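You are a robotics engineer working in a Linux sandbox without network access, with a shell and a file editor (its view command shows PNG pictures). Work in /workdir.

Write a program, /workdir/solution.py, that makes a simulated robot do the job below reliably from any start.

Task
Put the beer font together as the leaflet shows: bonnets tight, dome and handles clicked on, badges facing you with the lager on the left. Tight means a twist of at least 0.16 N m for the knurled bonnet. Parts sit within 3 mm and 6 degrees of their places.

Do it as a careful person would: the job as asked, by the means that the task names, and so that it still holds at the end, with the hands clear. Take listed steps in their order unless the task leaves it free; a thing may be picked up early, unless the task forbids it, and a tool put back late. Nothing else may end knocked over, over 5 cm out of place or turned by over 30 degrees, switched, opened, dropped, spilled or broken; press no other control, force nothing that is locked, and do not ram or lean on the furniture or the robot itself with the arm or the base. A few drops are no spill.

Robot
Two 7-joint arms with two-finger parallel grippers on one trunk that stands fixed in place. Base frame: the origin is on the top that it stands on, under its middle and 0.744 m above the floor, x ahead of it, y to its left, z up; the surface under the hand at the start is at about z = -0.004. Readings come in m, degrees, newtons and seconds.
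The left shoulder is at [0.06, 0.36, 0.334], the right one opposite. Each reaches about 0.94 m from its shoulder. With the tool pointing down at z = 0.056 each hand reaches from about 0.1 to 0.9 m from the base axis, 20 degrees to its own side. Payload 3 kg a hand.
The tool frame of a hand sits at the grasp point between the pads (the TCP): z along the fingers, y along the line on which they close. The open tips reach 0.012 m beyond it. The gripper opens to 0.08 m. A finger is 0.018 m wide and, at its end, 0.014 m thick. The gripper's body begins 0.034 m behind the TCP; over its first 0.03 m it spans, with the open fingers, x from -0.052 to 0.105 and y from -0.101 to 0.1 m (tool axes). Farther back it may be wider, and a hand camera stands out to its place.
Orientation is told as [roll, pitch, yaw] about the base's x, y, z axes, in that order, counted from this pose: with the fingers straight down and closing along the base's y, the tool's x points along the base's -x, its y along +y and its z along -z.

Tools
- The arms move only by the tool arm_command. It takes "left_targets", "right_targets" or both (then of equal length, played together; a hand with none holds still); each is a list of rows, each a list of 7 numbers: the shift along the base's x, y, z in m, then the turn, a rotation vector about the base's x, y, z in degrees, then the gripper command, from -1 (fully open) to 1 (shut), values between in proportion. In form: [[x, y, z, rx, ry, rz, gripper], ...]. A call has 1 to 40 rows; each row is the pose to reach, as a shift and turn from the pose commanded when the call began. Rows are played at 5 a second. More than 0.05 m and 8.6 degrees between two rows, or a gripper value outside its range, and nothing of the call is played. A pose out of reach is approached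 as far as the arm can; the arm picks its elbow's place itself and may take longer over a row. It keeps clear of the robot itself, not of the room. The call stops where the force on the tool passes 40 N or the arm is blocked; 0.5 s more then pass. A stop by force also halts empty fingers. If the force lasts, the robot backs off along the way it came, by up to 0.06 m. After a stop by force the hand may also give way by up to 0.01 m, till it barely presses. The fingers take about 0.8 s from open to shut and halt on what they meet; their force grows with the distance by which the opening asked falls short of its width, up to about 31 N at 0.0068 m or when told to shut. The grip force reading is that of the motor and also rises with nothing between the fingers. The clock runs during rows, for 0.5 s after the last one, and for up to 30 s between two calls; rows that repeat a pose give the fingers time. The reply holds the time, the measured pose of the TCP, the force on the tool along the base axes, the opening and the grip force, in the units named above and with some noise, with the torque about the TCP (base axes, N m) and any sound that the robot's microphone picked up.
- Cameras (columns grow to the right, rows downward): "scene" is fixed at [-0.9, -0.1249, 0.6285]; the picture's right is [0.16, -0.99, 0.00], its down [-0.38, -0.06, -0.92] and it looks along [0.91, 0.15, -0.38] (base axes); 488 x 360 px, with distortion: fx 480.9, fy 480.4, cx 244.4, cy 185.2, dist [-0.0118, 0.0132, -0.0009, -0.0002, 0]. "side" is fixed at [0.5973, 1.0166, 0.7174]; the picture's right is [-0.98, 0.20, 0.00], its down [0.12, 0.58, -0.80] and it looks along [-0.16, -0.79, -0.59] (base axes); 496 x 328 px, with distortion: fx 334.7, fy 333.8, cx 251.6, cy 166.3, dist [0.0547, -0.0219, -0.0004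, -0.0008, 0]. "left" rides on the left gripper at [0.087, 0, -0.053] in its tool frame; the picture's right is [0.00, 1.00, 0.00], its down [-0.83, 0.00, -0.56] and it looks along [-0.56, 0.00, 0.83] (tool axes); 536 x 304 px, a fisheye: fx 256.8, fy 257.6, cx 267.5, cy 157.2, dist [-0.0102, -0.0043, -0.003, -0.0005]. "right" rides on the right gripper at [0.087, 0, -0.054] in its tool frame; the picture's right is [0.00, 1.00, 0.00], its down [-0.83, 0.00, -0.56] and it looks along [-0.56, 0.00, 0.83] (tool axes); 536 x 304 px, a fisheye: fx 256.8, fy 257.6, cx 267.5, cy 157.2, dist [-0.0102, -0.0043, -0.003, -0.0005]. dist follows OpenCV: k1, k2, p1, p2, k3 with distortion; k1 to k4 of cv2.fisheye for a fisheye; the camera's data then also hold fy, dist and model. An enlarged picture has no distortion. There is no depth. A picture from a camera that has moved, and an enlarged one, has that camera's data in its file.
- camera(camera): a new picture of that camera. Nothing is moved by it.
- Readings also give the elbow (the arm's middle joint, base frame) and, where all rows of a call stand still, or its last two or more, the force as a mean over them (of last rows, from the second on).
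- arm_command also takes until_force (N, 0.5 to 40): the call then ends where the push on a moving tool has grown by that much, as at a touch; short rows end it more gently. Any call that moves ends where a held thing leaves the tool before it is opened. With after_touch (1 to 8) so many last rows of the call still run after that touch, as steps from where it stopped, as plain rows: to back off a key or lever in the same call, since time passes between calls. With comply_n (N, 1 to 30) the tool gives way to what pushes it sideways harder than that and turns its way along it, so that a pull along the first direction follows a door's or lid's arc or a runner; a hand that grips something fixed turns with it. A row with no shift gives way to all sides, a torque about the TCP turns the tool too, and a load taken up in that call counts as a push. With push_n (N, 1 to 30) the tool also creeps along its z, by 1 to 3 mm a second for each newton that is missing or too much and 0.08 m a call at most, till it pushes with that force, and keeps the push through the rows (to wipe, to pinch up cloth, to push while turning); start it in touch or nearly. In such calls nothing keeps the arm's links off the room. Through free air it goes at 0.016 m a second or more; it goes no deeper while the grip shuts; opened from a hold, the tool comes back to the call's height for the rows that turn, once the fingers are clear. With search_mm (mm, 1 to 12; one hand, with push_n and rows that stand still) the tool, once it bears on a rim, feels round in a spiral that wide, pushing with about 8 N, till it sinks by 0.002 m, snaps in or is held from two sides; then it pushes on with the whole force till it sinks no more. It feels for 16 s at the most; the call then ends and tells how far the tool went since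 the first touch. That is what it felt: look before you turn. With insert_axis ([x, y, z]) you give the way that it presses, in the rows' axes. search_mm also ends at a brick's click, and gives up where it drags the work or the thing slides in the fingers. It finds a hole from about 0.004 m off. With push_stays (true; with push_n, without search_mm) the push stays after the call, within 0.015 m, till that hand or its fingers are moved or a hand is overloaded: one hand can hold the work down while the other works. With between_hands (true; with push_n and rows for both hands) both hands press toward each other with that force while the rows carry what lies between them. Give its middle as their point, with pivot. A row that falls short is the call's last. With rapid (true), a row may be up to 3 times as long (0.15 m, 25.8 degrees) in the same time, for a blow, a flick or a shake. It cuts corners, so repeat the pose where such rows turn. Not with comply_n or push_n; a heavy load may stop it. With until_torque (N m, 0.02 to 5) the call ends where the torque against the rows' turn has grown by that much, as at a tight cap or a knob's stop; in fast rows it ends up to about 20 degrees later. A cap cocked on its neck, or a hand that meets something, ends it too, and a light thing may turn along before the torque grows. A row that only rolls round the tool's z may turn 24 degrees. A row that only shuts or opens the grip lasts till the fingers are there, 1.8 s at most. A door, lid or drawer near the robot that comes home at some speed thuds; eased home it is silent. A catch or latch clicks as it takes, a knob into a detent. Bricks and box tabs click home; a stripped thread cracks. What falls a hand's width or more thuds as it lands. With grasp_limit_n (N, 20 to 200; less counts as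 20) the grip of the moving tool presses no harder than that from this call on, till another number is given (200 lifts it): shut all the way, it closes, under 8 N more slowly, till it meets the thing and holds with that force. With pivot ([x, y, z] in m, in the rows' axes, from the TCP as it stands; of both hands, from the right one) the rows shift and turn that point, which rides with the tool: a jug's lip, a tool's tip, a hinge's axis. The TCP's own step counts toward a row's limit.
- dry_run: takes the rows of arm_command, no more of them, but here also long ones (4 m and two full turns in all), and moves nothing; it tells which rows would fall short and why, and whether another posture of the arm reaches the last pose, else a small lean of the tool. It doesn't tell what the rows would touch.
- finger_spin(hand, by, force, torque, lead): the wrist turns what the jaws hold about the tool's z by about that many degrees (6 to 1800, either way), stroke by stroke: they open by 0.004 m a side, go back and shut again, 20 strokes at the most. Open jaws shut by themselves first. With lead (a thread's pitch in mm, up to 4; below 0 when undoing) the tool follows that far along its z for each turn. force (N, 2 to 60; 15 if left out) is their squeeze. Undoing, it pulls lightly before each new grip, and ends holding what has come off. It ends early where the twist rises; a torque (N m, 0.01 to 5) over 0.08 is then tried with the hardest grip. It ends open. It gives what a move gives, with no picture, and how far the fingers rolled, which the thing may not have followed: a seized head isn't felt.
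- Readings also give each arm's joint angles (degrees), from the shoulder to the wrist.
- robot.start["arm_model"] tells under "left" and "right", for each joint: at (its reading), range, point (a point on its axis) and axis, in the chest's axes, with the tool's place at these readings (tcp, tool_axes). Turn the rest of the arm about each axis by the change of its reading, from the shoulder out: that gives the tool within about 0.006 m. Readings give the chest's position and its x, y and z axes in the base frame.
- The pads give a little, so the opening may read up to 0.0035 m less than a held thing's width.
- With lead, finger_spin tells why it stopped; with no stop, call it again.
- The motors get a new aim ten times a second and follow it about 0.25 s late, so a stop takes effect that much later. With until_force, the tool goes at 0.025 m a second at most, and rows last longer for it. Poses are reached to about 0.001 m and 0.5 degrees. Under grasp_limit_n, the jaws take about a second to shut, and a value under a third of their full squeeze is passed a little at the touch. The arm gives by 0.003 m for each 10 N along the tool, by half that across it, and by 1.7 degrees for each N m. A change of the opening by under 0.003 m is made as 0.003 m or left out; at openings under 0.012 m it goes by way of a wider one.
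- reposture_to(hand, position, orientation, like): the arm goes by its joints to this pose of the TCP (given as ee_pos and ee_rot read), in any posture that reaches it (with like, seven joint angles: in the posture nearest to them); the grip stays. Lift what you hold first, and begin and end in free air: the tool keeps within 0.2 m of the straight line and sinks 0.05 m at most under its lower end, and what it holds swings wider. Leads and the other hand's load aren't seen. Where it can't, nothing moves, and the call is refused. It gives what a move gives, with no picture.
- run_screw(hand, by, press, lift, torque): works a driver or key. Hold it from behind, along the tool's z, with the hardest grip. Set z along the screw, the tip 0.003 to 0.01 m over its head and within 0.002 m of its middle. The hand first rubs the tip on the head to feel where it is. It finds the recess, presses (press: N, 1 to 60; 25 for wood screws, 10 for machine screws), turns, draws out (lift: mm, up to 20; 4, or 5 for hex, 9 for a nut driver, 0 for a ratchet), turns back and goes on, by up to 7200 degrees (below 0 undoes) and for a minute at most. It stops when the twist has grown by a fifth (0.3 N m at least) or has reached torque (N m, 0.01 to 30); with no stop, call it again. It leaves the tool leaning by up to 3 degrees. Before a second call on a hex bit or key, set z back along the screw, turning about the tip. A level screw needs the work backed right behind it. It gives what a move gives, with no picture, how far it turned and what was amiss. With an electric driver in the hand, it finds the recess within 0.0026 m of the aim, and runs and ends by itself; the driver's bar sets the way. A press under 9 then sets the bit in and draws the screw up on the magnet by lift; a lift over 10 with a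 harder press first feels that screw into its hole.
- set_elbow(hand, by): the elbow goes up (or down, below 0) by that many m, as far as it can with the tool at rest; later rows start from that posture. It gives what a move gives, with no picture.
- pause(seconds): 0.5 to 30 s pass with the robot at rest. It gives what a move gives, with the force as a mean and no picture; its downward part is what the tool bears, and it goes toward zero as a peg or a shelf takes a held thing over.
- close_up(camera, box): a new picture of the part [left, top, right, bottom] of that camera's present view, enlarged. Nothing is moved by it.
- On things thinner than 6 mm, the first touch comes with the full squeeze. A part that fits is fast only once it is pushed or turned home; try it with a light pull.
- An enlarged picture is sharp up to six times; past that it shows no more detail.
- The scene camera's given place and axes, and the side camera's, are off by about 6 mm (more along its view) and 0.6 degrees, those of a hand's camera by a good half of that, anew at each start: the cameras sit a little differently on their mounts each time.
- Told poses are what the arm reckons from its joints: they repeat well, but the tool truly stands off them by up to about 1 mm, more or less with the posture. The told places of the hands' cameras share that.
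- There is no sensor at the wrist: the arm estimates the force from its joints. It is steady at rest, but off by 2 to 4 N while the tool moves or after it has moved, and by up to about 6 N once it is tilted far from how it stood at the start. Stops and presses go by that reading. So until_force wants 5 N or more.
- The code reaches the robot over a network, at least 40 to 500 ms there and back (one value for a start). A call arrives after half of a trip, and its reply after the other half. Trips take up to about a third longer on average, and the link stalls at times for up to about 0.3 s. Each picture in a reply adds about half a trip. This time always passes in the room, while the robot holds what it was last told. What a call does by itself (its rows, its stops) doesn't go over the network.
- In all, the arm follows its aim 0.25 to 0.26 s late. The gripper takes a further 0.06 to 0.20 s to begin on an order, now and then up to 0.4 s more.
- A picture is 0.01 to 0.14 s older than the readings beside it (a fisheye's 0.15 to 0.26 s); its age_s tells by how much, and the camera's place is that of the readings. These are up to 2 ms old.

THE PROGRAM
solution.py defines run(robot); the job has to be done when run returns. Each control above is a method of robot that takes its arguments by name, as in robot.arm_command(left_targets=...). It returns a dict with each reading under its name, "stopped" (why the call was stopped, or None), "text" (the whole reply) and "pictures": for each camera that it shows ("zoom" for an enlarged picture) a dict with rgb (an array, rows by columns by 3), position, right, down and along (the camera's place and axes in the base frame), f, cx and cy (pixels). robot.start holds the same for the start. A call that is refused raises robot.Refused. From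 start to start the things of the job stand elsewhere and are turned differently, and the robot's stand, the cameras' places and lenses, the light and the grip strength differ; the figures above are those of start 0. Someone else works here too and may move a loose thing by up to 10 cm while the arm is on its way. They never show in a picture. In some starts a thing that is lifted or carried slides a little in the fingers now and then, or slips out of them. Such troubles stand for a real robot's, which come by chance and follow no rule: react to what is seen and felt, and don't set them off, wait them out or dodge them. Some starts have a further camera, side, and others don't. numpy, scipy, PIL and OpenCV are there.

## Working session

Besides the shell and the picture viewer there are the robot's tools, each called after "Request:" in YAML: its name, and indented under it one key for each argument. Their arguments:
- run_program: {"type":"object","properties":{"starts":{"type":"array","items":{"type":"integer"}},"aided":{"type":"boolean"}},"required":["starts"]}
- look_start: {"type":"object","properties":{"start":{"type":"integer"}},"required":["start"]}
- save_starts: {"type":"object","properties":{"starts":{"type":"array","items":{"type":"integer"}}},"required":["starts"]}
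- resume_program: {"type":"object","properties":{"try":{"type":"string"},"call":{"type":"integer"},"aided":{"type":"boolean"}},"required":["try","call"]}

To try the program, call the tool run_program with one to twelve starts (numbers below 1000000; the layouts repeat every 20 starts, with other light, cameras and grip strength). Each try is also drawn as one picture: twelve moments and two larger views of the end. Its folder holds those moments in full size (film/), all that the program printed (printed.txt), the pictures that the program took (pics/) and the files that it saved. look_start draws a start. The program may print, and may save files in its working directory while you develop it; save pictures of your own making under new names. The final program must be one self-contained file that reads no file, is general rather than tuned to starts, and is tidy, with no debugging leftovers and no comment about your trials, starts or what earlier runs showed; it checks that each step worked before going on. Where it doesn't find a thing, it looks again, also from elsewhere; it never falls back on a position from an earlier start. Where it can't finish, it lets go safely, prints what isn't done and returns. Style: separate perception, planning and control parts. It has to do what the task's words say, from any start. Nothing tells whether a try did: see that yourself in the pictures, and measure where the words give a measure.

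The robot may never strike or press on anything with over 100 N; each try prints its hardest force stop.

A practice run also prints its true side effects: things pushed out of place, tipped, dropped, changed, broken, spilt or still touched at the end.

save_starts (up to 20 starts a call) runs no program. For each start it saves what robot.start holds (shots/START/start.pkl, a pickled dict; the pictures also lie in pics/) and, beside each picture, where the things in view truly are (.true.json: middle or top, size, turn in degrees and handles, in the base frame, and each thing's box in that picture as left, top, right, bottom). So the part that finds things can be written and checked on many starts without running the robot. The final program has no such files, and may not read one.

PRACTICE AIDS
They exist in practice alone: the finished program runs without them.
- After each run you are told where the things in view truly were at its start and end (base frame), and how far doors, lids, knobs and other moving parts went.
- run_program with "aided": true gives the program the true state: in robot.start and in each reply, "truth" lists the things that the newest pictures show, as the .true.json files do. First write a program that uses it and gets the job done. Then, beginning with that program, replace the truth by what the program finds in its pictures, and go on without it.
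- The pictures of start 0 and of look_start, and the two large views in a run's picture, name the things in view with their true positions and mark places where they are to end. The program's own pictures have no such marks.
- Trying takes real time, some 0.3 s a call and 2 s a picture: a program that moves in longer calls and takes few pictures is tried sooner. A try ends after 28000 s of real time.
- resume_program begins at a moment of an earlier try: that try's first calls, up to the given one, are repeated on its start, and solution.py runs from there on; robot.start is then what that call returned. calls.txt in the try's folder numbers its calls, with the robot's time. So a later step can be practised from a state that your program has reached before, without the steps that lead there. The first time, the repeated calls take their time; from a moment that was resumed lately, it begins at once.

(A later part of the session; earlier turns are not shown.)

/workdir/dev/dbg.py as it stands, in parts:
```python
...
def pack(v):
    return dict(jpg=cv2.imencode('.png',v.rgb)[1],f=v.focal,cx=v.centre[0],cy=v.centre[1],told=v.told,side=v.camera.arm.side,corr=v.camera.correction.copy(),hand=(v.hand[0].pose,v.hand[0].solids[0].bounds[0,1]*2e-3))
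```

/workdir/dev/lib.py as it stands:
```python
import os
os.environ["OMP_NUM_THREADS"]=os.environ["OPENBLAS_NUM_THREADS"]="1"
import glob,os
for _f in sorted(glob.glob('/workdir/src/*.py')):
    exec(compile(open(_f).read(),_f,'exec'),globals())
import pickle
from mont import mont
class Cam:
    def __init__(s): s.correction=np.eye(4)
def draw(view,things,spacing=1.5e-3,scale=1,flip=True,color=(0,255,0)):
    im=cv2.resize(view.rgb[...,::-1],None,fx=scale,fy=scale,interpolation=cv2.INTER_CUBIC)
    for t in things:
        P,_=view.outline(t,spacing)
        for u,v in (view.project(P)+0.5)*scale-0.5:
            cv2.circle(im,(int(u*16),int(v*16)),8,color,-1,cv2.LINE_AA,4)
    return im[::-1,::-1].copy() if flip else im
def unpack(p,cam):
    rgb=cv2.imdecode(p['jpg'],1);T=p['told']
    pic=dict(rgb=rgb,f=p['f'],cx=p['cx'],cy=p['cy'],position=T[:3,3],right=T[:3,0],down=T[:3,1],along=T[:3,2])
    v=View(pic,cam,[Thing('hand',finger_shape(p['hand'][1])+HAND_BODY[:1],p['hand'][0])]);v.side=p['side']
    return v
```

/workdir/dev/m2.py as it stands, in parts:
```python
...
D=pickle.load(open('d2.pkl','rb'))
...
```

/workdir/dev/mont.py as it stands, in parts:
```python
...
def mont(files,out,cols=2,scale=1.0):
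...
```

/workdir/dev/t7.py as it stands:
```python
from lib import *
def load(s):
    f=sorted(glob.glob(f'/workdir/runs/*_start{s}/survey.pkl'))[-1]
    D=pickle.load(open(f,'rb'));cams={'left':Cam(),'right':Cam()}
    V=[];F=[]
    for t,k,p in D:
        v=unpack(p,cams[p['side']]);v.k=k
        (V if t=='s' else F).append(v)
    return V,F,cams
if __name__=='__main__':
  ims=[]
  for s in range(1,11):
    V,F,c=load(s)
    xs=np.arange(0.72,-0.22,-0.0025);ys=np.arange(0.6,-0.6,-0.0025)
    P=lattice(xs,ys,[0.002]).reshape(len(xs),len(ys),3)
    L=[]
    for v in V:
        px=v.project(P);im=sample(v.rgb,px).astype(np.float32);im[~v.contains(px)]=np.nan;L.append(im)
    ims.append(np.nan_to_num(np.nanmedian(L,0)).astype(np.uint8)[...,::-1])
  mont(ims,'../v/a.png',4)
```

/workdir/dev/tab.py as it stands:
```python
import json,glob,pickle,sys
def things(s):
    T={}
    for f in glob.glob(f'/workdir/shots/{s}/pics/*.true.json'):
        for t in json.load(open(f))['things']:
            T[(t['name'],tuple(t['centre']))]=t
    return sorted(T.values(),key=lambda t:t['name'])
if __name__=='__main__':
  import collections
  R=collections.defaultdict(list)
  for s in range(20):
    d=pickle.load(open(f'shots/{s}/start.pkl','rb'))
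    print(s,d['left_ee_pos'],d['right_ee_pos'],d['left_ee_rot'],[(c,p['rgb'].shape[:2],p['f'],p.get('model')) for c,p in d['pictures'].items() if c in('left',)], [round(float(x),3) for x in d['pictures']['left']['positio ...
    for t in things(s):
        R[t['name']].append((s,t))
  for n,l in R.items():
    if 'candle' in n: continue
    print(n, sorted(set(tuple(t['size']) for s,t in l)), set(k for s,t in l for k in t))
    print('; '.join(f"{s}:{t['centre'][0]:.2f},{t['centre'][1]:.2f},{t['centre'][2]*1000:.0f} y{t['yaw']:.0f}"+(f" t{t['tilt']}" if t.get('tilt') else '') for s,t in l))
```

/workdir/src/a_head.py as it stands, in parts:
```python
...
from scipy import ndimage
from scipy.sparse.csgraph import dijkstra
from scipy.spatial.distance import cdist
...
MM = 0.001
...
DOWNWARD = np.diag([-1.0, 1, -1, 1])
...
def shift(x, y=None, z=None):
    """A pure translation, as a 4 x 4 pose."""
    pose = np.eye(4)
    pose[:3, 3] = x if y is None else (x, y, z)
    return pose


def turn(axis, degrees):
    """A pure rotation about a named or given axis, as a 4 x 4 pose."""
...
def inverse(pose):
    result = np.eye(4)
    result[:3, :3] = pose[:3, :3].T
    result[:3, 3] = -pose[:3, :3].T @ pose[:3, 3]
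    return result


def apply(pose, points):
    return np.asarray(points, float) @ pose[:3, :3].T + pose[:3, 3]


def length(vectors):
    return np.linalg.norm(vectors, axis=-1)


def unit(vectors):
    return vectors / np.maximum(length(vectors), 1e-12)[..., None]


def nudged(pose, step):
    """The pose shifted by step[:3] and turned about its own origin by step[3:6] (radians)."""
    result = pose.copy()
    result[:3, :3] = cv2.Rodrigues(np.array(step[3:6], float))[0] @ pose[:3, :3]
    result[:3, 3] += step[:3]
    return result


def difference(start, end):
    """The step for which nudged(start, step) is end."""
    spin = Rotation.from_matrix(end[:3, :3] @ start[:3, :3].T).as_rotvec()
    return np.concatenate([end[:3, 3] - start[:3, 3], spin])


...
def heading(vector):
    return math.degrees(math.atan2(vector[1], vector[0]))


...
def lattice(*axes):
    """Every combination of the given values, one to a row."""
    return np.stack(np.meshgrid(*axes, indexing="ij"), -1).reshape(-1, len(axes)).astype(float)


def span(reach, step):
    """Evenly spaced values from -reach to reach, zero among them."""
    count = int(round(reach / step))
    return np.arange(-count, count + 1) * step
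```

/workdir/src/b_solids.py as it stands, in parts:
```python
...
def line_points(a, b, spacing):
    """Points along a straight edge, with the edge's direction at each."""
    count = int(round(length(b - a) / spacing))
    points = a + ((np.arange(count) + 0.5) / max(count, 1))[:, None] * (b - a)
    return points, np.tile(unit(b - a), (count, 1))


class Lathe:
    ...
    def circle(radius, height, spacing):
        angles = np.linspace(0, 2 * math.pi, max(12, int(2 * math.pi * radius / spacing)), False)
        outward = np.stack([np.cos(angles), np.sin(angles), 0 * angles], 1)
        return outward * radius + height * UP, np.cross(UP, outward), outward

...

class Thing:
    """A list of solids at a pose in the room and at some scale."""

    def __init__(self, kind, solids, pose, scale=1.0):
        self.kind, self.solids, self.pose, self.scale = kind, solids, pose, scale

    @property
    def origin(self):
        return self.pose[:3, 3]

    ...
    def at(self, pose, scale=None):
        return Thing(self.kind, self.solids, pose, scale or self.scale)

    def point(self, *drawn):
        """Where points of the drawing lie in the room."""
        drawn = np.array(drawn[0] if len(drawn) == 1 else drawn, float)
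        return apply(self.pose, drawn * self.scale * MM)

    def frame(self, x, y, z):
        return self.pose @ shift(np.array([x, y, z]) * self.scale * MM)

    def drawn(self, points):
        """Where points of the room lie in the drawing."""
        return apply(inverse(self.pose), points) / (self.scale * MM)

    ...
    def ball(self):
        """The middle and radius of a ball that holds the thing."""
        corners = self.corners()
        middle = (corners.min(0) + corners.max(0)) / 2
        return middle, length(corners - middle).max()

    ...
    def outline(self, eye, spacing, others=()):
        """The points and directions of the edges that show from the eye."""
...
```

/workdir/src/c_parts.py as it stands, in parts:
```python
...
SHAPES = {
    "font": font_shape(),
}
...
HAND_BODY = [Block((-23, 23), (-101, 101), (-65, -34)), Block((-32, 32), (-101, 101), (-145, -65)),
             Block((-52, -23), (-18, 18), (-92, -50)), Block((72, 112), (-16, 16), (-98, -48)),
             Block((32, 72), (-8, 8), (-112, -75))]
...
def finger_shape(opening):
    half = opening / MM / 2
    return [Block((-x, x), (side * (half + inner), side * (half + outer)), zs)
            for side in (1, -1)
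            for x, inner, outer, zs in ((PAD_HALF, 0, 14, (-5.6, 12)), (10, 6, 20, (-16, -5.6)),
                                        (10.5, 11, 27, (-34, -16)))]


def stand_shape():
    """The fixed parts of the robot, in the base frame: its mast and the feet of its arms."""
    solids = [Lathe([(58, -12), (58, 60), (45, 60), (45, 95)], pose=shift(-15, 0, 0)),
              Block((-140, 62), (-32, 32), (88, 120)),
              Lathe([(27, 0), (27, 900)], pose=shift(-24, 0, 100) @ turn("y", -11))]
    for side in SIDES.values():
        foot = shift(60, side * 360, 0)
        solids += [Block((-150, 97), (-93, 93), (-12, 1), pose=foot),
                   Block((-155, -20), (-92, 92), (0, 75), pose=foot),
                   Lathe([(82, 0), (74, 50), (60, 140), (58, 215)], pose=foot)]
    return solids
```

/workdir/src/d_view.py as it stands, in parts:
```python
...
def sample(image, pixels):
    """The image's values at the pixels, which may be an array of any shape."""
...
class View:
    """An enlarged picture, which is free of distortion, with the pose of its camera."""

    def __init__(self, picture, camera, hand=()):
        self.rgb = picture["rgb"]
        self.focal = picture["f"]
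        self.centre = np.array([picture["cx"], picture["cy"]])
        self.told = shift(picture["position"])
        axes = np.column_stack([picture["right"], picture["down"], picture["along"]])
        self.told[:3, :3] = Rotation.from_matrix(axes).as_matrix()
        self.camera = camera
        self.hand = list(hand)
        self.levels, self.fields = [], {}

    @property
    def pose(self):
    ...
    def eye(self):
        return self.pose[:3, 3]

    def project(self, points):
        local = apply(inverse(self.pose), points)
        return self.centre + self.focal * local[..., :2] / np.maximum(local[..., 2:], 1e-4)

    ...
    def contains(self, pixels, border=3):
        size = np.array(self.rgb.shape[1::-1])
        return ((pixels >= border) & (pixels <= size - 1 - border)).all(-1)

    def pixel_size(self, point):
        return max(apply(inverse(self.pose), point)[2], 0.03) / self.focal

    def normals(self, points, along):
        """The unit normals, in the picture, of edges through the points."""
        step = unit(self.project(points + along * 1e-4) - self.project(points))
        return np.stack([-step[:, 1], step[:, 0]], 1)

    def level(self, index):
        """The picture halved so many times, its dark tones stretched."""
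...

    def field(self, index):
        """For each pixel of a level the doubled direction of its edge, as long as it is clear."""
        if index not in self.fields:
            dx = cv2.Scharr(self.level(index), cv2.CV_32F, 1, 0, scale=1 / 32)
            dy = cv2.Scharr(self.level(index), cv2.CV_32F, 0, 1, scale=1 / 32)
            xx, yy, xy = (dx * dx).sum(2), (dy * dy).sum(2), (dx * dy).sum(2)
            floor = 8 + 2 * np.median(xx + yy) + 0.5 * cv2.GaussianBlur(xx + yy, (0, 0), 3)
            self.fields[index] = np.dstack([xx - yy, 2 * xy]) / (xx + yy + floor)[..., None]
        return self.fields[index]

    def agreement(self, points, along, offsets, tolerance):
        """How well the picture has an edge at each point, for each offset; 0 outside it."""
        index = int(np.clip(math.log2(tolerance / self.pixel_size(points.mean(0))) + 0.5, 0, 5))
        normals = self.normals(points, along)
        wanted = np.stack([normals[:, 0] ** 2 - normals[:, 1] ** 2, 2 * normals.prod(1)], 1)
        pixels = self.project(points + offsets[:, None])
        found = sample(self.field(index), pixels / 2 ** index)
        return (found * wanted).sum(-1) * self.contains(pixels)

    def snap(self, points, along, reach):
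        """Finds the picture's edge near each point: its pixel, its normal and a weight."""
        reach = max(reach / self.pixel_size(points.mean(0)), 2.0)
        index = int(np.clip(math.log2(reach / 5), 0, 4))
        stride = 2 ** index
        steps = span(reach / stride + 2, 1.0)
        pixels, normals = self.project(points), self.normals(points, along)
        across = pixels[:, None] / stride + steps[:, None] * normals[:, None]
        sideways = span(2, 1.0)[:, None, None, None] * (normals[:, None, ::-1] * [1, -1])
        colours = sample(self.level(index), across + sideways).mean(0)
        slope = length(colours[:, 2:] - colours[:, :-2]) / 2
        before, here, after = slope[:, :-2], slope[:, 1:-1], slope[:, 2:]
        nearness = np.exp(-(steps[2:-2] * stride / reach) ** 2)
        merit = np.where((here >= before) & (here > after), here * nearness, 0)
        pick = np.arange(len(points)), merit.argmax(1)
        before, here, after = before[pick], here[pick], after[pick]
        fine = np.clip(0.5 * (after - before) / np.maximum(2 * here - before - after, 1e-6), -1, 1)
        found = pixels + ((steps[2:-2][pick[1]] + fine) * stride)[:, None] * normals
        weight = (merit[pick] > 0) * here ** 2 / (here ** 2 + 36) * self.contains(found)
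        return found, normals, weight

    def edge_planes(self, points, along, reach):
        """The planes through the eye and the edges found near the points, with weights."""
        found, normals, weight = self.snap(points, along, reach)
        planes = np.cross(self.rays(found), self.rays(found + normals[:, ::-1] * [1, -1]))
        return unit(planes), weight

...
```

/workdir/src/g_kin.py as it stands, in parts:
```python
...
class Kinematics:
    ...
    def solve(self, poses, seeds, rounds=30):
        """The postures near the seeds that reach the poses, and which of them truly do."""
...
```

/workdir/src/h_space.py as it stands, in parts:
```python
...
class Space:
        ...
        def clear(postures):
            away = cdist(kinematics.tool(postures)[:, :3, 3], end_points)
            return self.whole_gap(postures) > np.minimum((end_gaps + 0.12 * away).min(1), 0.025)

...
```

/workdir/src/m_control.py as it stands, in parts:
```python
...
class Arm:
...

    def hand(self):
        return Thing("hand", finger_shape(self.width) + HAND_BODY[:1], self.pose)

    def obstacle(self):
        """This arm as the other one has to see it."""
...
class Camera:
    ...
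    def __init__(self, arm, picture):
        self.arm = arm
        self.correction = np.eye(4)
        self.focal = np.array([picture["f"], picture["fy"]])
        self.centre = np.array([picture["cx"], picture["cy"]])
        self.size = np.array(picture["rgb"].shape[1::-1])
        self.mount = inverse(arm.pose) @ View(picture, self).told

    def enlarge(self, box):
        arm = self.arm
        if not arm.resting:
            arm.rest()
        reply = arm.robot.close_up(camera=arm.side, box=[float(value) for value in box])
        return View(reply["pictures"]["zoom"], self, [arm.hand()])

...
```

View /workdir/v/a.png

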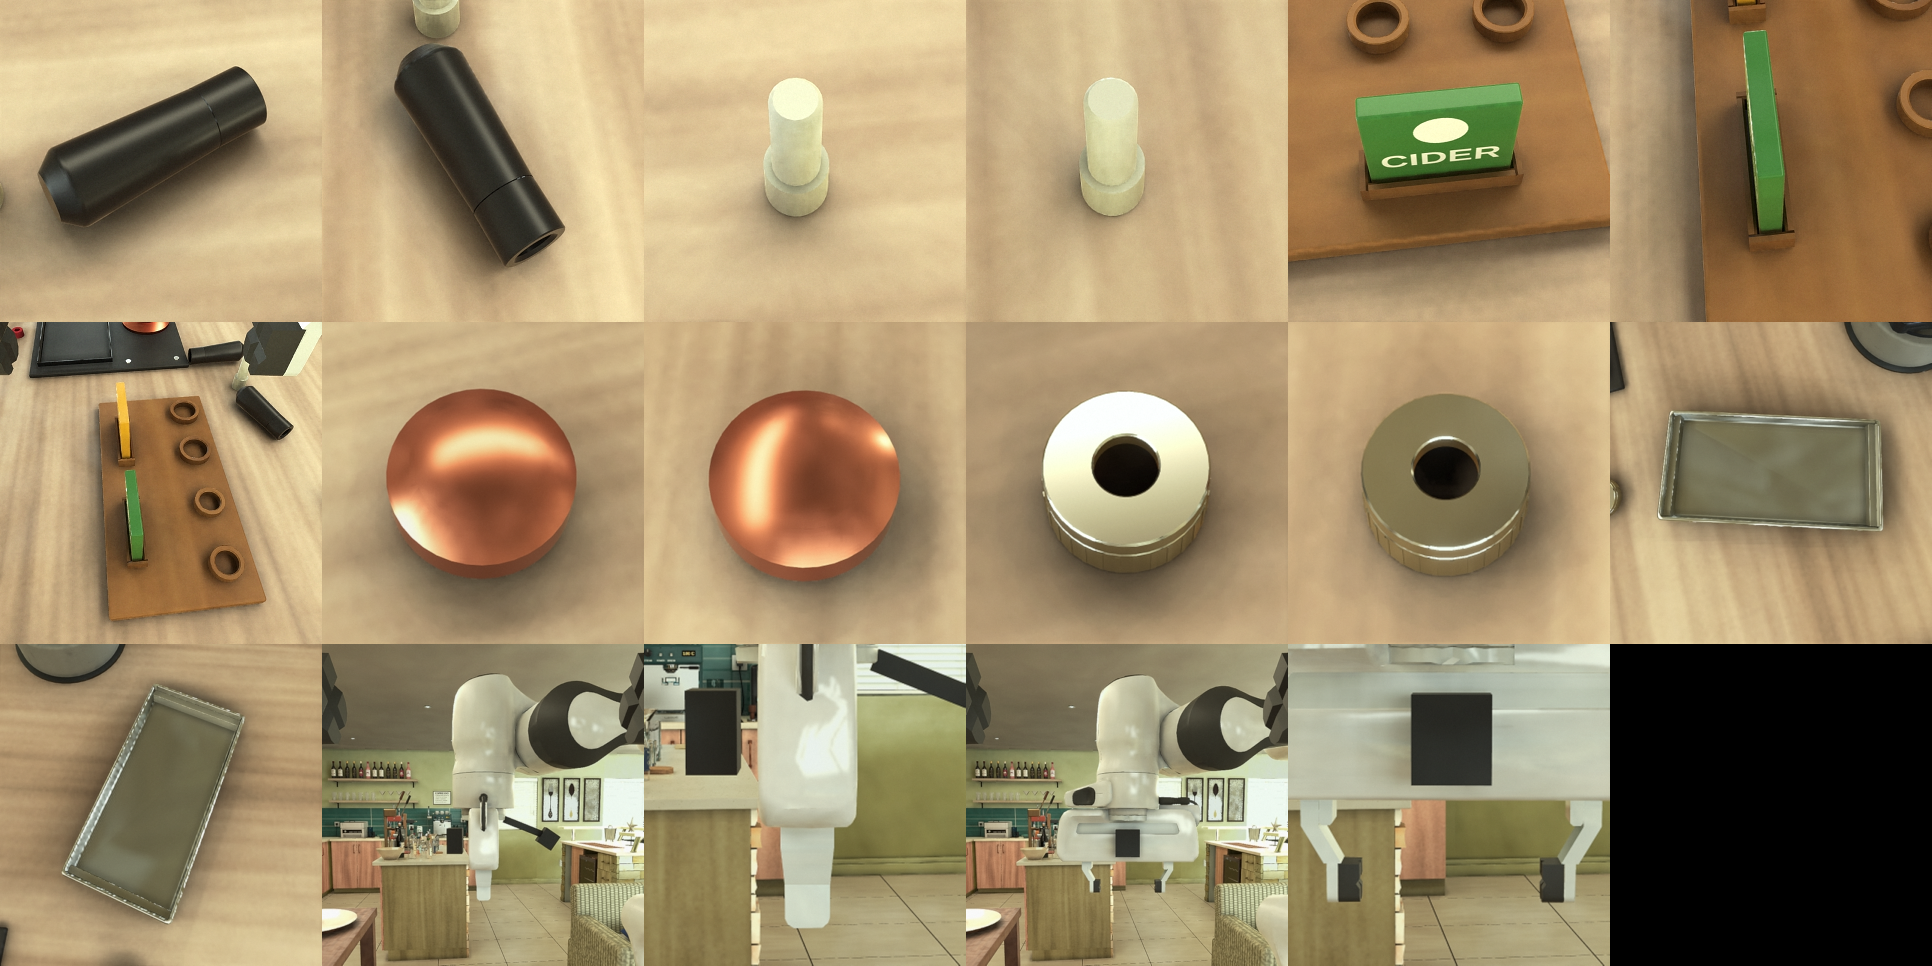

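```bash
cd /workdir/dev && cat > t8.py <<'EOF'
from t7 import *
import m2
ims=[]
dims,pose,corr,G=pickle.load(open('m2.pkl','rb'));cam=Cam();cam.correction=corr
for i in range(36,42):
    d=m2.D[i];v=View(d,cam);T=shift(d['ee_pos']);T[:3,:3]=Rotation.from_euler('xyz',d['ee_rot'],degrees=True).as_matrix()@np.diag([-1,1,-1])
    im=v.rgb[...,::-1].copy();h=d['width']*500
    for s in(1,-1):
      for y,z in[(9.1,-5.4),(9.1,0),(9.1,5),(9.1,10),(0,10),(0,-5.4),(14,10)]:
        u=v.project(apply(T,np.array([8.8,s*(h+y),z])*MM));cv2.circle(im,tuple(u.astype(int)),3,(0,255,0),-1)
    if i%2==0: ims.append(im[::-1,::-1])
V,F,c=load(5)
ims+=[f.rgb[::-1,::-1,::-1] for f in F[2:5]]
mont(ims,'../v/a.png',3,0.8)
EOF
python3 t8.py
```

```text
(no output)
```

View /workdir/v/a.png

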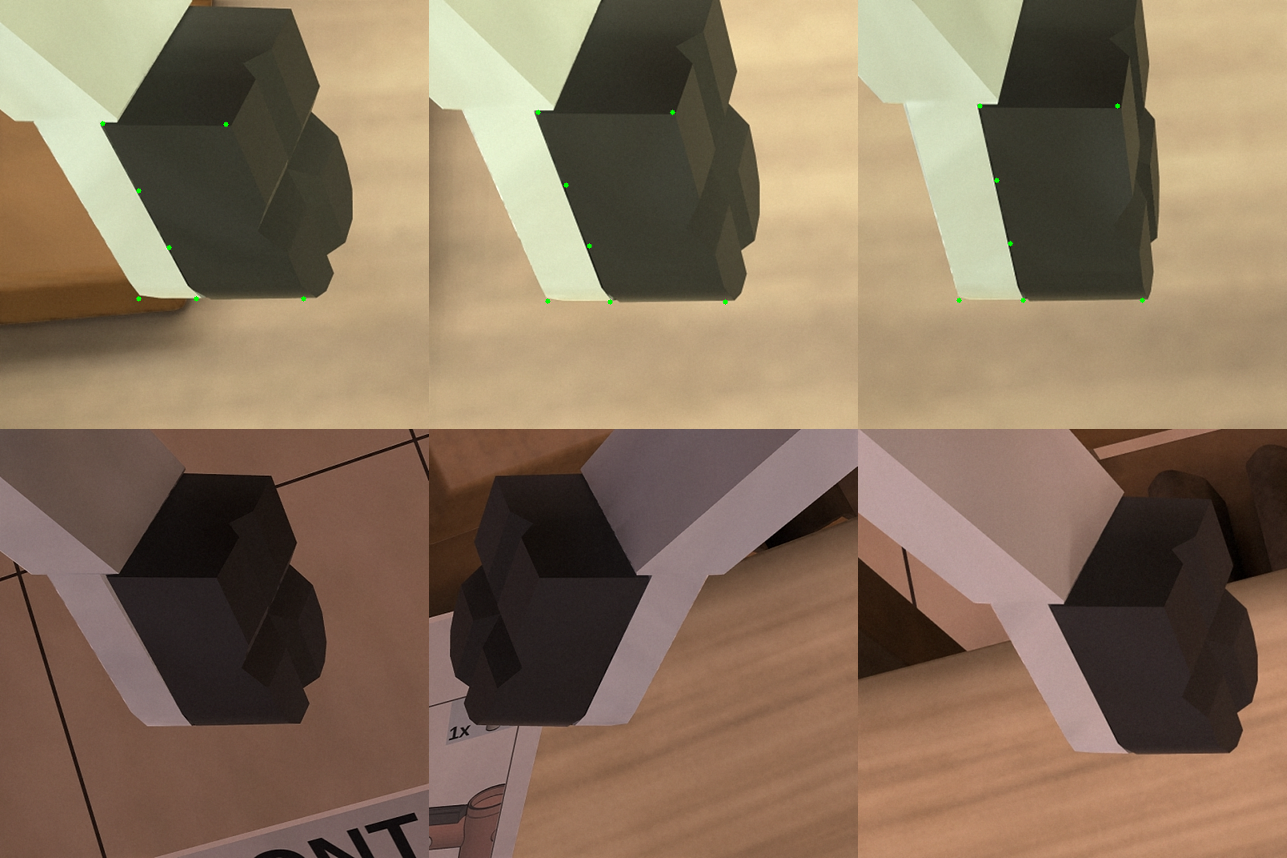

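```bash
cd /workdir && python3 - <<'EOF'
import re
p='src/b_solids.py';s=open(p).read()
s=s.replace('''class Thing:
''','''class Lines:
    """Straight edges that show on a body, each given by its two ends. They take up no room."""

    def __init__(self, ends):
        self.ends = np.array(ends, float)
        self.pose = np.eye(4)

    def edges(self, eye, spacing):
        return [line_points(a, b, spacing) for a, b in self.ends]

    def hides(self, points, eye, skin):
        return np.zeros(len(points), bool)

    def distance(self, points):
        return np.full(len(points), np.inf)

    def corners(self):
        return self.ends.reshape(-1, 3)

    def surface(self, spacing):
        return self.corners()


class Thing:
''')
open(p,'w').write(s)
p='src/c_parts.py';s=open(p).read()
s=s.replace('''def stand_shape():''','''def pad_edges(opening):
    """The edges of the finger pads that the hand's own camera sees."""
    ends = np.array([[(8.8, 9.1, -5), (8.8, 9.1, 8.5)], [(8.8, 0, -5.4), (8.8, 9, -5.4)],
                     [(8.8, 0, 9.9), (8.8, 8, 9.9)], [(-8, 8.1, -5.4), (8, 8.1, -5.4)],
                     [(-8.8, 0, -5.4), (-8.8, 7, -5.4)]]) + [0, opening / MM / 2, 0]
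    return [Lines(ends), Lines(ends * [1, -1, 1])]


def stand_shape():''')
open(p,'w').write(s)
p='src/d_view.py';s=open(p).read()
s=s.replace('''        self.levels, self.fields = [], {}
''','''        self.levels, self.fields = [], {}
        self.clear = np.ones(self.rgb.shape[:2], np.float32)
''')
s=s.replace('''    def pixel_size(self, point):''','''    def shows(self, middle, radius):
        return self.contains(self.project(middle), -radius / self.pixel_size(middle))

    def cover(self, things):
        """Leaves out the parts of the picture that these things fill."""
        for thing in things:
            for solid in thing.solids:
                points = thing.point(apply(solid.pose, solid.surface(25)))
                points = points[apply(inverse(self.pose), points)[:, 2] > 0.02]
                if len(points):
                    hull = cv2.convexHull(self.project(points).astype(np.int32))
                    cv2.fillConvexPoly(self.clear, hull, 0)
        self.fields.clear()

    def seen(self, pixels):
        return sample(self.clear, pixels) * self.contains(pixels)

    def pixel_size(self, point):''')
a=s.index('    def field(self');b=s.index('    def snap(')
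s=s[:a]+'''    def field(self, index):
        """For each pixel of a level: the doubled direction of its edge, and whether it counts."""
        if index not in self.fields:
            dx = cv2.Scharr(self.level(index), cv2.CV_32F, 1, 0, scale=1 / 32)
            dy = cv2.Scharr(self.level(index), cv2.CV_32F, 0, 1, scale=1 / 32)
            xx, yy, xy = (dx * dx).sum(2), (dy * dy).sum(2), (dx * dy).sum(2)
            floor = 8 + 2 * np.median(xx + yy) + 0.5 * cv2.GaussianBlur(xx + yy, (0, 0), 3)
            counts = np.pad(self.clear[::2 ** index, ::2 ** index][1:-1, 1:-1], 1)
            gain = counts / (xx + yy + floor)
            self.fields[index] = np.dstack([(xx - yy) * gain, 2 * xy * gain, counts])
        return self.fields[index]

    def agreement(self, points, along, offsets, tolerance):
        """For each offset: how much of the edges the picture bears out, and how much it shows."""
        index = int(np.clip(math.log2(tolerance / self.pixel_size(points.mean(0))) + 0.5, 0, 5))
        nx, ny = self.normals(points, along).T
        weight = length(np.cross(along, unit(points - self.eye)))
        wanted = (np.stack([nx * nx - ny * ny, 2 * nx * ny, 1 + 0 * nx]) * weight).T
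        local = (apply(inverse(self.pose), points).T.astype(np.float32)[:, None]
                 + (offsets @ self.pose[:3, :3]).T.astype(np.float32)[:, :, None])
        focal, cx, cy = np.float32([self.focal, *self.centre]) / 2 ** index
        gain = focal / np.maximum(local[2], 1e-3)
        found = cv2.remap(self.field(index), local[0] * gain + cx, local[1] * gain + cy,
                          cv2.INTER_LINEAR)
        sums = np.einsum("opc,pc->co", found, wanted.astype(np.float32))
        return np.array([sums[0] + sums[1], sums[2]])

'''+s[b:]
s=s.replace("(here ** 2 + 36) * self.contains(found)","(here ** 2 + 36) * self.seen(found)")
open(p,'w').write(s)
EOF
cat > src/e_fit.py <<'EOF'

def match(thing, views, offsets, tolerance, others=()):
    """From 0 to 1, how well the views show the thing's edges, for each offset from its place."""
    middle, radius = thing.ball()
    sums, most = np.zeros((2, len(offsets))), 1
    for view in views:
        if view.shows(middle, radius + length(offsets).max()):
            spacing = max(1.3 * tolerance, radius / 16)
            points, along = thing.outline(view.eye, spacing, [*others, *view.hand])
            if len(points):
                sums += view.agreement(points, along, offsets, tolerance)
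                most = max(most, len(points))
    return sums[0] / (sums[1] + 0.2 * most)


def grade(thing, views, tolerance, others=()):
    return match(thing, views, np.zeros((1, 3)), tolerance, others)[0]


def best_match(guesses, views, offsets, tolerance, others=()):
    """The guess, shifted by one of the offsets, that the views bear out best."""
    scores = np.array([match(guess, views, offsets, tolerance, others) for guess in guesses])
    guess, offset = np.unravel_index(scores.argmax(), scores.shape)
    return guesses[guess].at(shift(offsets[offset]) @ guesses[guess].pose)


def freedom(millimetres, degrees=0, percent=0.0, axes=DOWNWARD):
    """How far a thing may be from its guess: along and about the axes of a pose, and in size."""
    spread = np.diag([*np.broadcast_to(millimetres, 3) * MM,
                      *np.radians(np.broadcast_to(degrees, 3)), percent / 100])
    return block_diag(axes[:3, :3], axes[:3, :3], 1) @ spread


def edge_errors(thing, view, reach, others):
    """How far the thing's edges lie from those in a view.

    Returns the errors, their weights, the size of a pixel, and how the errors change with the
    thing's pose and size (7 columns) and with the camera's pose on its mount (6 columns).
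    """
    points, along = view.outline(thing, thing.ball()[1] / 36, others)
    if len(points) < 4:
        return None
    planes, weight = view.edge_planes(points, along, reach)
    lever, ray, axes = points - thing.origin, points - view.eye, view.pose[:3, :3]
    return ((ray * planes).sum(1), weight, np.full(len(ray), view.pixel_size(points.mean(0))),
            np.column_stack([planes, np.cross(lever, planes), (lever * planes).sum(1)]),
            -np.hstack([planes @ axes, np.cross(ray, planes) @ axes]))


def robust_step(errors, weight, pixel, effect, reach, state):
    """The step that best removes the errors, for unknowns that should each stay within 1 of 0."""
    step = np.zeros(len(state))
    for share in (1, 0.7, 0.5, 0.35, 0.25, 0.25):
        spread = np.maximum(share * reach, 0.6 * pixel)
        trust = 0.2 * weight / (spread * (1 + ((errors + effect @ step) / spread) ** 2)) ** 2
        step = np.linalg.solve(effect.T @ (effect * trust[:, None]) + np.eye(len(state)),
                               -effect.T @ (errors * trust) - state)
    return step


def fit(thing, views, spread, reaches, others=()):
    """The thing with its edges drawn onto those of the views, over shrinking reaches (mm)."""
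    views = [view for view in views if view.shows(*thing.ball())]
    state, scale = np.zeros(7), thing.scale
    for reach in np.array(reaches) * MM:
        terms = [edge_errors(thing, view, reach, others) for view in views]
        if not any(terms):
            break
        errors, weight, pixel, effect, _ = map(np.concatenate, zip(*filter(None, terms)))
        step = robust_step(errors, weight, pixel, effect @ spread, reach, state)
        state += step
        thing = thing.at(nudged(thing.pose, spread @ step), scale * (1 + spread[6] @ state))
    return thing.at(thing.pose, scale)


def pads_in(view):
    return Thing("pads", pad_edges(view.opening), view.tool)


def centre_camera(camera, views):
    """Sets a camera's place on its mount by where it sees its own finger pads."""
    pads = pads_in(views[0])
    steps = span(0.009, 0.001)
    seen = best_match([pads], views, lattice(steps, steps, steps), 0.0008)
    seen = fit(seen, views, freedom(3), (1, 0.5))
    camera.correction = shift((pads.origin - seen.origin) @ views[0].told[:3, :3])


def calibrate(font, font_views, pad_views, reaches):
    """Fits the font's pose and size together with the cameras' poses on their mounts."""
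    cameras = list(dict.fromkeys(view.camera for view in font_views))
    spread = block_diag(freedom(20, (0, 0, 10), 10), *[freedom(3, 0.5)] * len(cameras))
    state = np.zeros(len(spread))
    for reach in np.array(reaches) * MM:
        terms = []
        for view in font_views + pad_views:
            of_font = view in font_views
            found = (edge_errors(font, view, reach, ()) if of_font
                     else edge_errors(pads_in(view), view, 0.0006, ()))
            if found:
                effect = [found[3] * of_font] + [found[4] * (c is view.camera) for c in cameras]
                terms.append((found[0], found[1] * (1 if of_font else 5), found[2],
                              np.hstack(effect)))
        step = robust_step(*map(np.concatenate, zip(*terms)), reach, state)
        state += step
        step = spread @ step
        font = font.at(nudged(font.pose, step), font.scale * (1 + step[6]))
        for camera, change in zip(cameras, step[7:].reshape(-1, 6)):
            camera.correction = camera.correction @ nudged(np.eye(4), change)
    return font

EOF
python3 - <<'EOF'
import os
os.chdir('/workdir')
p='src/a_head.py';s=open(p).read()
s=s.replace("from scipy.sparse.csgraph","from scipy.linalg import block_diag\nfrom scipy.sparse.csgraph");open(p,'w').write(s)
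p='src/d_view.py';s=open(p).read()
s=s.replace("def __init__(self, picture, camera, hand=()):","def __init__(self, picture, camera, tool, opening):")
s=s.replace('''        self.camera = camera
        self.hand = list(hand)
''','''        self.camera, self.tool, self.opening = camera, tool, opening
        self.hand = [Thing("hand", finger_shape(opening) + HAND_BODY[:1], tool)]
''');open(p,'w').write(s)
p='src/m_control.py';s=open(p).read()
s=s.replace("View(picture, self).told","View(picture, self, arm.pose, arm.width).told").replace('self, [arm.hand()])','self, arm.pose, arm.width)')
s=s.replace('''    def hand(self):
        return Thing("hand", finger_shape(self.width) + HAND_BODY[:1], self.pose)

''','');open(p,'w').write(s)
p='dev/lib.py';s=open(p).read()
s=s.replace("View(pic,cam,[Thing('hand',finger_shape(p['hand'][1])+HAND_BODY[:1],p['hand'][0])])","View(pic,cam,*p['hand'])");open(p,'w').write(s+"np.set_printoptions(suppress=True,linewidth=170,precision=3)\n")
p='dev/dbg.py';s=open(p).read()
s=s.replace("hand=(v.hand[0].pose,v.hand[0].solids[0].bounds[0,1]*2e-3)","hand=(v.tool,v.opening)");open(p,'w').write(s)
EOF
cat > dev/t9.py <<'EOF'
from t7 import *
import time,sys
from tab import things
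def find_font(V):
    G=[Thing('font',SHAPES['font'][:1],shift(0.38,0,-0.005)@turn('z',y),s) for y in np.arange(0,90,5) for s in(0.96,1.04)]
    plate=best_match(G,V,lattice(span(0.35,0.008),span(0.4,0.008),[0]),0.008)
    G=[Thing('font',SHAPES['font'],plate.frame(-60,0,0)@turn('z',y+d)@shift(0.06*s,0,0),s) for y in range(0,360,90) for d in(-3,0,3) for s in(0.95,1.0,1.05)]
    return best_match(G,V,lattice(span(0.012,0.004),span(0.012,0.004),[0]),0.004)
for s in range(11):
    V,F,cams=load(s);t=time.time()
    for f in F: f.hand=[]
    for side,c in cams.items(): centre_camera(c,[f for f in F if f.side==side][:2])
    c0=[c.correction[:3,3]*1e3 for c in cams.values()]
    f0=find_font(V);t1=time.time()
    f=calibrate(f0,[v for v in V if v.shows(*f0.ball())],F,(8,6,4,2.5,1.5,1.5))
    T=things(s);tr=[t for t in T if 'tray' in t['name']][0];b=[t for t in T if 'badge' in t['name']][0]
    print(s,f'{t1-t:.1f} {time.time()-t1:.1f}',(f.origin*1e3).round(1),((f.origin-f0.origin)*1e3).round(0),f'yaw {heading(f.pose[:3,0]):.1f}/{b["yaw"]+90} s {f.scale:.3f}/{max(tr["size"])/0.18:.3f} z/{tr["centre"][2]*1e3-tr["size"][2]*500:.1f} g {grade(f,V,0.001):.2f}')
    for a,c in zip(c0,cams.values()): print('     ',a.round(1),(difference(np.eye(4),c.correction)*[1e3,1e3,1e3,57.3,57.3,57.3]).round(2),end='')
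    print()
    pickle.dump((f.pose,f.scale,{k:c.correction for k,c in cams.items()}),open(f'/workdir/dev/cal{s}.pkl','wb'))
EOF
cd dev && python3 t9.py
```

```text
Traceback (most recent call last):
  File "/workdir/dev/t9.py", line 15, in <module>
    f=calibrate(f0,[v for v in V if v.shows(*f0.ball())],F,(8,6,4,2.5,1.5,1.5))
  File "/workdir/src/e_fit.py", line 104, in calibrate
    step = robust_step(*map(np.concatenate, zip(*terms)), reach, state)
  File "/workdir/src/e_fit.py", line 55, in robust_step
    trust = 0.2 * weight / (spread * (1 + ((errors + effect @ step) / spread) ** 2)) ** 2
                                                     ~~~~~~~^~~~~~
ValueError: matmul: Input operand 1 has a mismatch in its core dimension 0, with gufunc signature (n?,k),(k,m?)->(n?,m?) (size 21 is different from 19)
```

```bash
cd /workdir && sed -i 's/\*\[freedom(3, 0.5)\] \* len(cameras))/*[freedom(3, 0.5)[:6, :6]] * len(cameras))/; s/np.hstack(effect)))$/np.hstack(effect) @ spread))/' src/e_fit.py && cd dev && python3 t9.py
```

```text
0 18.5 1.1 [338.2 100.9  -4.3] [-1. -1.  1.] yaw -49.2/-49.0 s 1.006/1.006 z/-4.0 g 0.64
      [-1.1 -2.7 -1.7] [-1.49 -2.36 -2.1   0.24  0.16 -0.01]      [ 0.8 -3.8 -1.7] [ 1.21 -3.23 -1.88  0.44 -0.22  0.05]
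1 18.6 1.1 [392.  -32.2  -4.6] [ 2. -0.  0.] yaw 1.0/1.0 s 1.016/1.017 z/-4.0 g 0.62
      [-0.3 -0.9  0.1] [-0.41 -1.08 -0.09 -0.12  0.2   0.16]      [-0.4  1.1 -4.1] [-0.78  0.82 -4.03 -0.1   0.14 -0.11]
2 18.0 1.1 [419.4 -18.   -7.1] [ 2.  1. -2.] yaw -6.7/-7.0 s 1.076/1.078 z/-7.0 g 0.60
      [-1.4 -0.1  0.4] [-0.88 -0.39  0.39 -0.1  -0.38 -0.13]      [ 0.9  0.9 -0.6] [ 0.92  0.49 -0.97 -0.35  0.17  0.32]
3 18.6 1.2 [424.4 135.   -5.9] [-1.  3. -1.] yaw -4.2/-4.0 s 1.067/1.067 z/-6.0 g 0.62
      [ 1.5  0.5 -5.9] [ 1.64  1.16 -6.18  0.31 -0.1  -0.17]      [-1.8 -1.4  2.8] [-2.48 -1.73  2.94 -0.2   0.34 -0.26]
4 18.5 1.2 [373.9  30.9 -10.8] [ 2.  1. -6.] yaw -5.6/-6.0 s 0.936/0.939 z/-10.0 g 0.62
      [ 0.4 -1.6 -6.5] [ 0.15 -2.25 -6.52 -0.24  0.14 -0.2 ]      [-0.3 -0.3  6.7] [ 0.49 -0.4   6.83 -0.04 -0.28  0.32]
5 18.5 1.1 [ 424.4 -111.6   -6.8] [-1.  1. -2.] yaw 6.4/6.0 s 1.002/1.006 z/-7.0 g 0.65
      [-4.1 -2.3  0.8] [-3.89 -2.14  0.9   0.1  -0.1  -0.06]      [4.7 1.6 3.2] [ 3.69  1.49  3.01  0.01  0.38 -0.36]
6 17.9 1.1 [341.7  81.8  -3.3] [-0.  0.  2.] yaw -51.8/-52.0 s 1.059/1.061 z/-3.5 g 0.60
      [ 0.2  1.5 -0.7] [ 0.95  1.38 -0.62 -0.13 -0.31  0.04]      [ 0.5  1.2 -2. ] [ 0.63  1.32 -2.24  0.01  0.06 -0.07]
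7 19.3 1.3 [266.3  68.4  -1.7] [2. 1. 3.] yaw -40.1/-40.0 s 1.049/1.050 z/-1.5 g 0.63
      [ 0.4 -1.  -5.5] [ 1.06 -1.22 -5.72 -0.11 -0.25 -0.12]      [1.5 3.6 2.1] [1.43 3.72 2.28 0.07 0.01 0.02]
8 19.6 1.2 [420.5 -61.6  -2.7] [ 1. -2.  2.] yaw 6.1/6.0 s 0.933/0.933 z/-2.0 g 0.63
      [0.3 0.2 1.1] [ 0.51 -0.36  1.11 -0.21 -0.11  0.09]      [-2.9 -2.8  1. ] [-2.32 -2.72  1.02  0.05 -0.2   0.  ]
9 19.3 1.2 [390.1 -21.3  -5.6] [-1. -1. -1.] yaw 4.0/4.0 s 0.938/0.939 z/-5.5 g 0.62
      [3.2 1.9 0.4] [ 3.61  1.74  0.38 -0.02 -0.17  0.14]      [-5.   0.7  4.4] [-4.95  0.92  4.25  0.26  0.1   0.09]
10 18.1 1.1 [419.8  22.   -3.1] [-1. -2.  2.] yaw 3.1/3.0 s 1.055/1.056 z/-2.5 g 0.58
      [0.3 3.4 2. ] [-0.43  3.31  1.83 -0.16  0.46  0.17]      [-1.1  1.3 -0.4] [-1.23  1.84 -0.44  0.41  0.2   0.06]
```

```bash
cd /workdir/dev && cat >> t7.py <<'EOF'
def loadcal(s):
    V,F,cams=load(s);pose,sc,cc=pickle.load(open(f'/workdir/dev/cal{s}.pkl','rb'))
    for k in cams: cams[k].correction=cc[k]
    return V,F,Thing('font',SHAPES['font'],pose,sc)
def ortho(V,th,xs,ys,z):
    P=th.point(lattice(xs,ys,[z])).reshape(len(xs),len(ys),3);L=[]
    for v in V:
        px=v.project(P);ok=v.seen(px)>0.9
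        if ok.any(): im=sample(v.rgb,px).astype(np.float32);im[~ok]=np.nan;L.append(im)
    return np.nan_to_num(np.nanmedian(L,0)).astype(np.uint8)[...,::-1].copy()
EOF
cat > t8.py <<'EOF'
from t7 import *
from tab import things
ims=[]
for s in range(11):
    V,F,f=loadcal(s);T=things(s)
    L=[t for t in T if 'leaflet' in t['name']]
    print(s,[f.drawn(t['centre']).round(1) for t in T if 'badge' in t['name']],[(apply(inverse(f.pose),t['centre']).round(3),round(t['yaw']+90-heading(f.pose[:3,0]),1),t['size']) for t in L],round(f.scale,3))
    if s in(5,):
        for v in V: v.cover([Thing('f',f.solids[2:],f.pose,f.scale)])
        ims.append(ortho(V,f,np.arange(60,-190,-0.5),np.arange(130,-420,-0.5),11))
        ims.append((255*(ims[-1]/255.)**0.5).astype(np.uint8)[:,:520])
V,F,f=loadcal(0)
a=np.hstack(ims);b=np.hstack([V[i].rgb[::-1,::-1,::-1] for i in(8,14,17)])
mont([a,b],'../v/a.png',1)
EOF
python3 t8.py 2>/dev/null
```

```text
0 [array([ -55.5, -318.5,   39. ]), array([ -55.1, -219.1,   39. ])] [(array([0.211, 0.363, 0.128]), 2.2, [0.405, 0.186, 0.256])] 1.006
1 [array([ -55.5, -315.9,   38.9]), array([ -55.8, -215.5,   38.9])] [(array([0.2  , 0.274, 0.138]), -5.0, [0.434, 0.199, 0.274])] 1.016
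2 [array([ -58.8, -299.9,   39.1]), array([ -58.3, -200.6,   39.1])] [(array([0.163, 0.36 , 0.132]), -1.3, [0.416, 0.191, 0.263])] 1.076
3 [array([ -57.9, -303.2,   38.3]), array([ -57.8, -203.6,   38.3])] [(array([0.203, 0.367, 0.132]), 0.2, [0.418, 0.192, 0.264])] 1.067
4 [array([ -52.5, -338.8,   40.4]), array([ -52.6, -239. ,   40.4])] [(array([0.225, 0.295, 0.134]), -3.4, [0.421, 0.193, 0.266])] 0.936
5 [array([ -55.6, -319.5,   39.7]), array([ -55.3, -219.1,   39.7])] [(array([0.199, 0.328, 0.131]), -5.4, [0.413, 0.189, 0.261])] 1.002
6 [array([ -57.7, -305. ,   39. ]), array([ -57.4, -205.5,   39. ])] [] 1.059
7 [array([ -56.7, -307.4,   39.7]), array([ -57.6, -207.2,   39.7])] [(array([0.216, 0.325, 0.128]), 0.1, [0.404, 0.185, 0.255])] 1.049
8 [array([ -52.9, -339.9,   39.4]), array([ -53. , -239.6,   39.4])] [(array([0.211, 0.374, 0.128]), -0.1, [0.404, 0.185, 0.255])] 0.933
9 [array([ -52.7, -338. ,   39. ]), array([ -53.1, -237.5,   39. ])] [(array([0.202, 0.375, 0.124]), -1.0, [0.389, 0.178, 0.246])] 0.938
10 [array([ -57.4, -306.3,   39.9]), array([ -57.6, -206.7,   39.9])] [(array([0.204, 0.274, 0.128]), 0.9, [0.404, 0.185, 0.255])] 1.055
```

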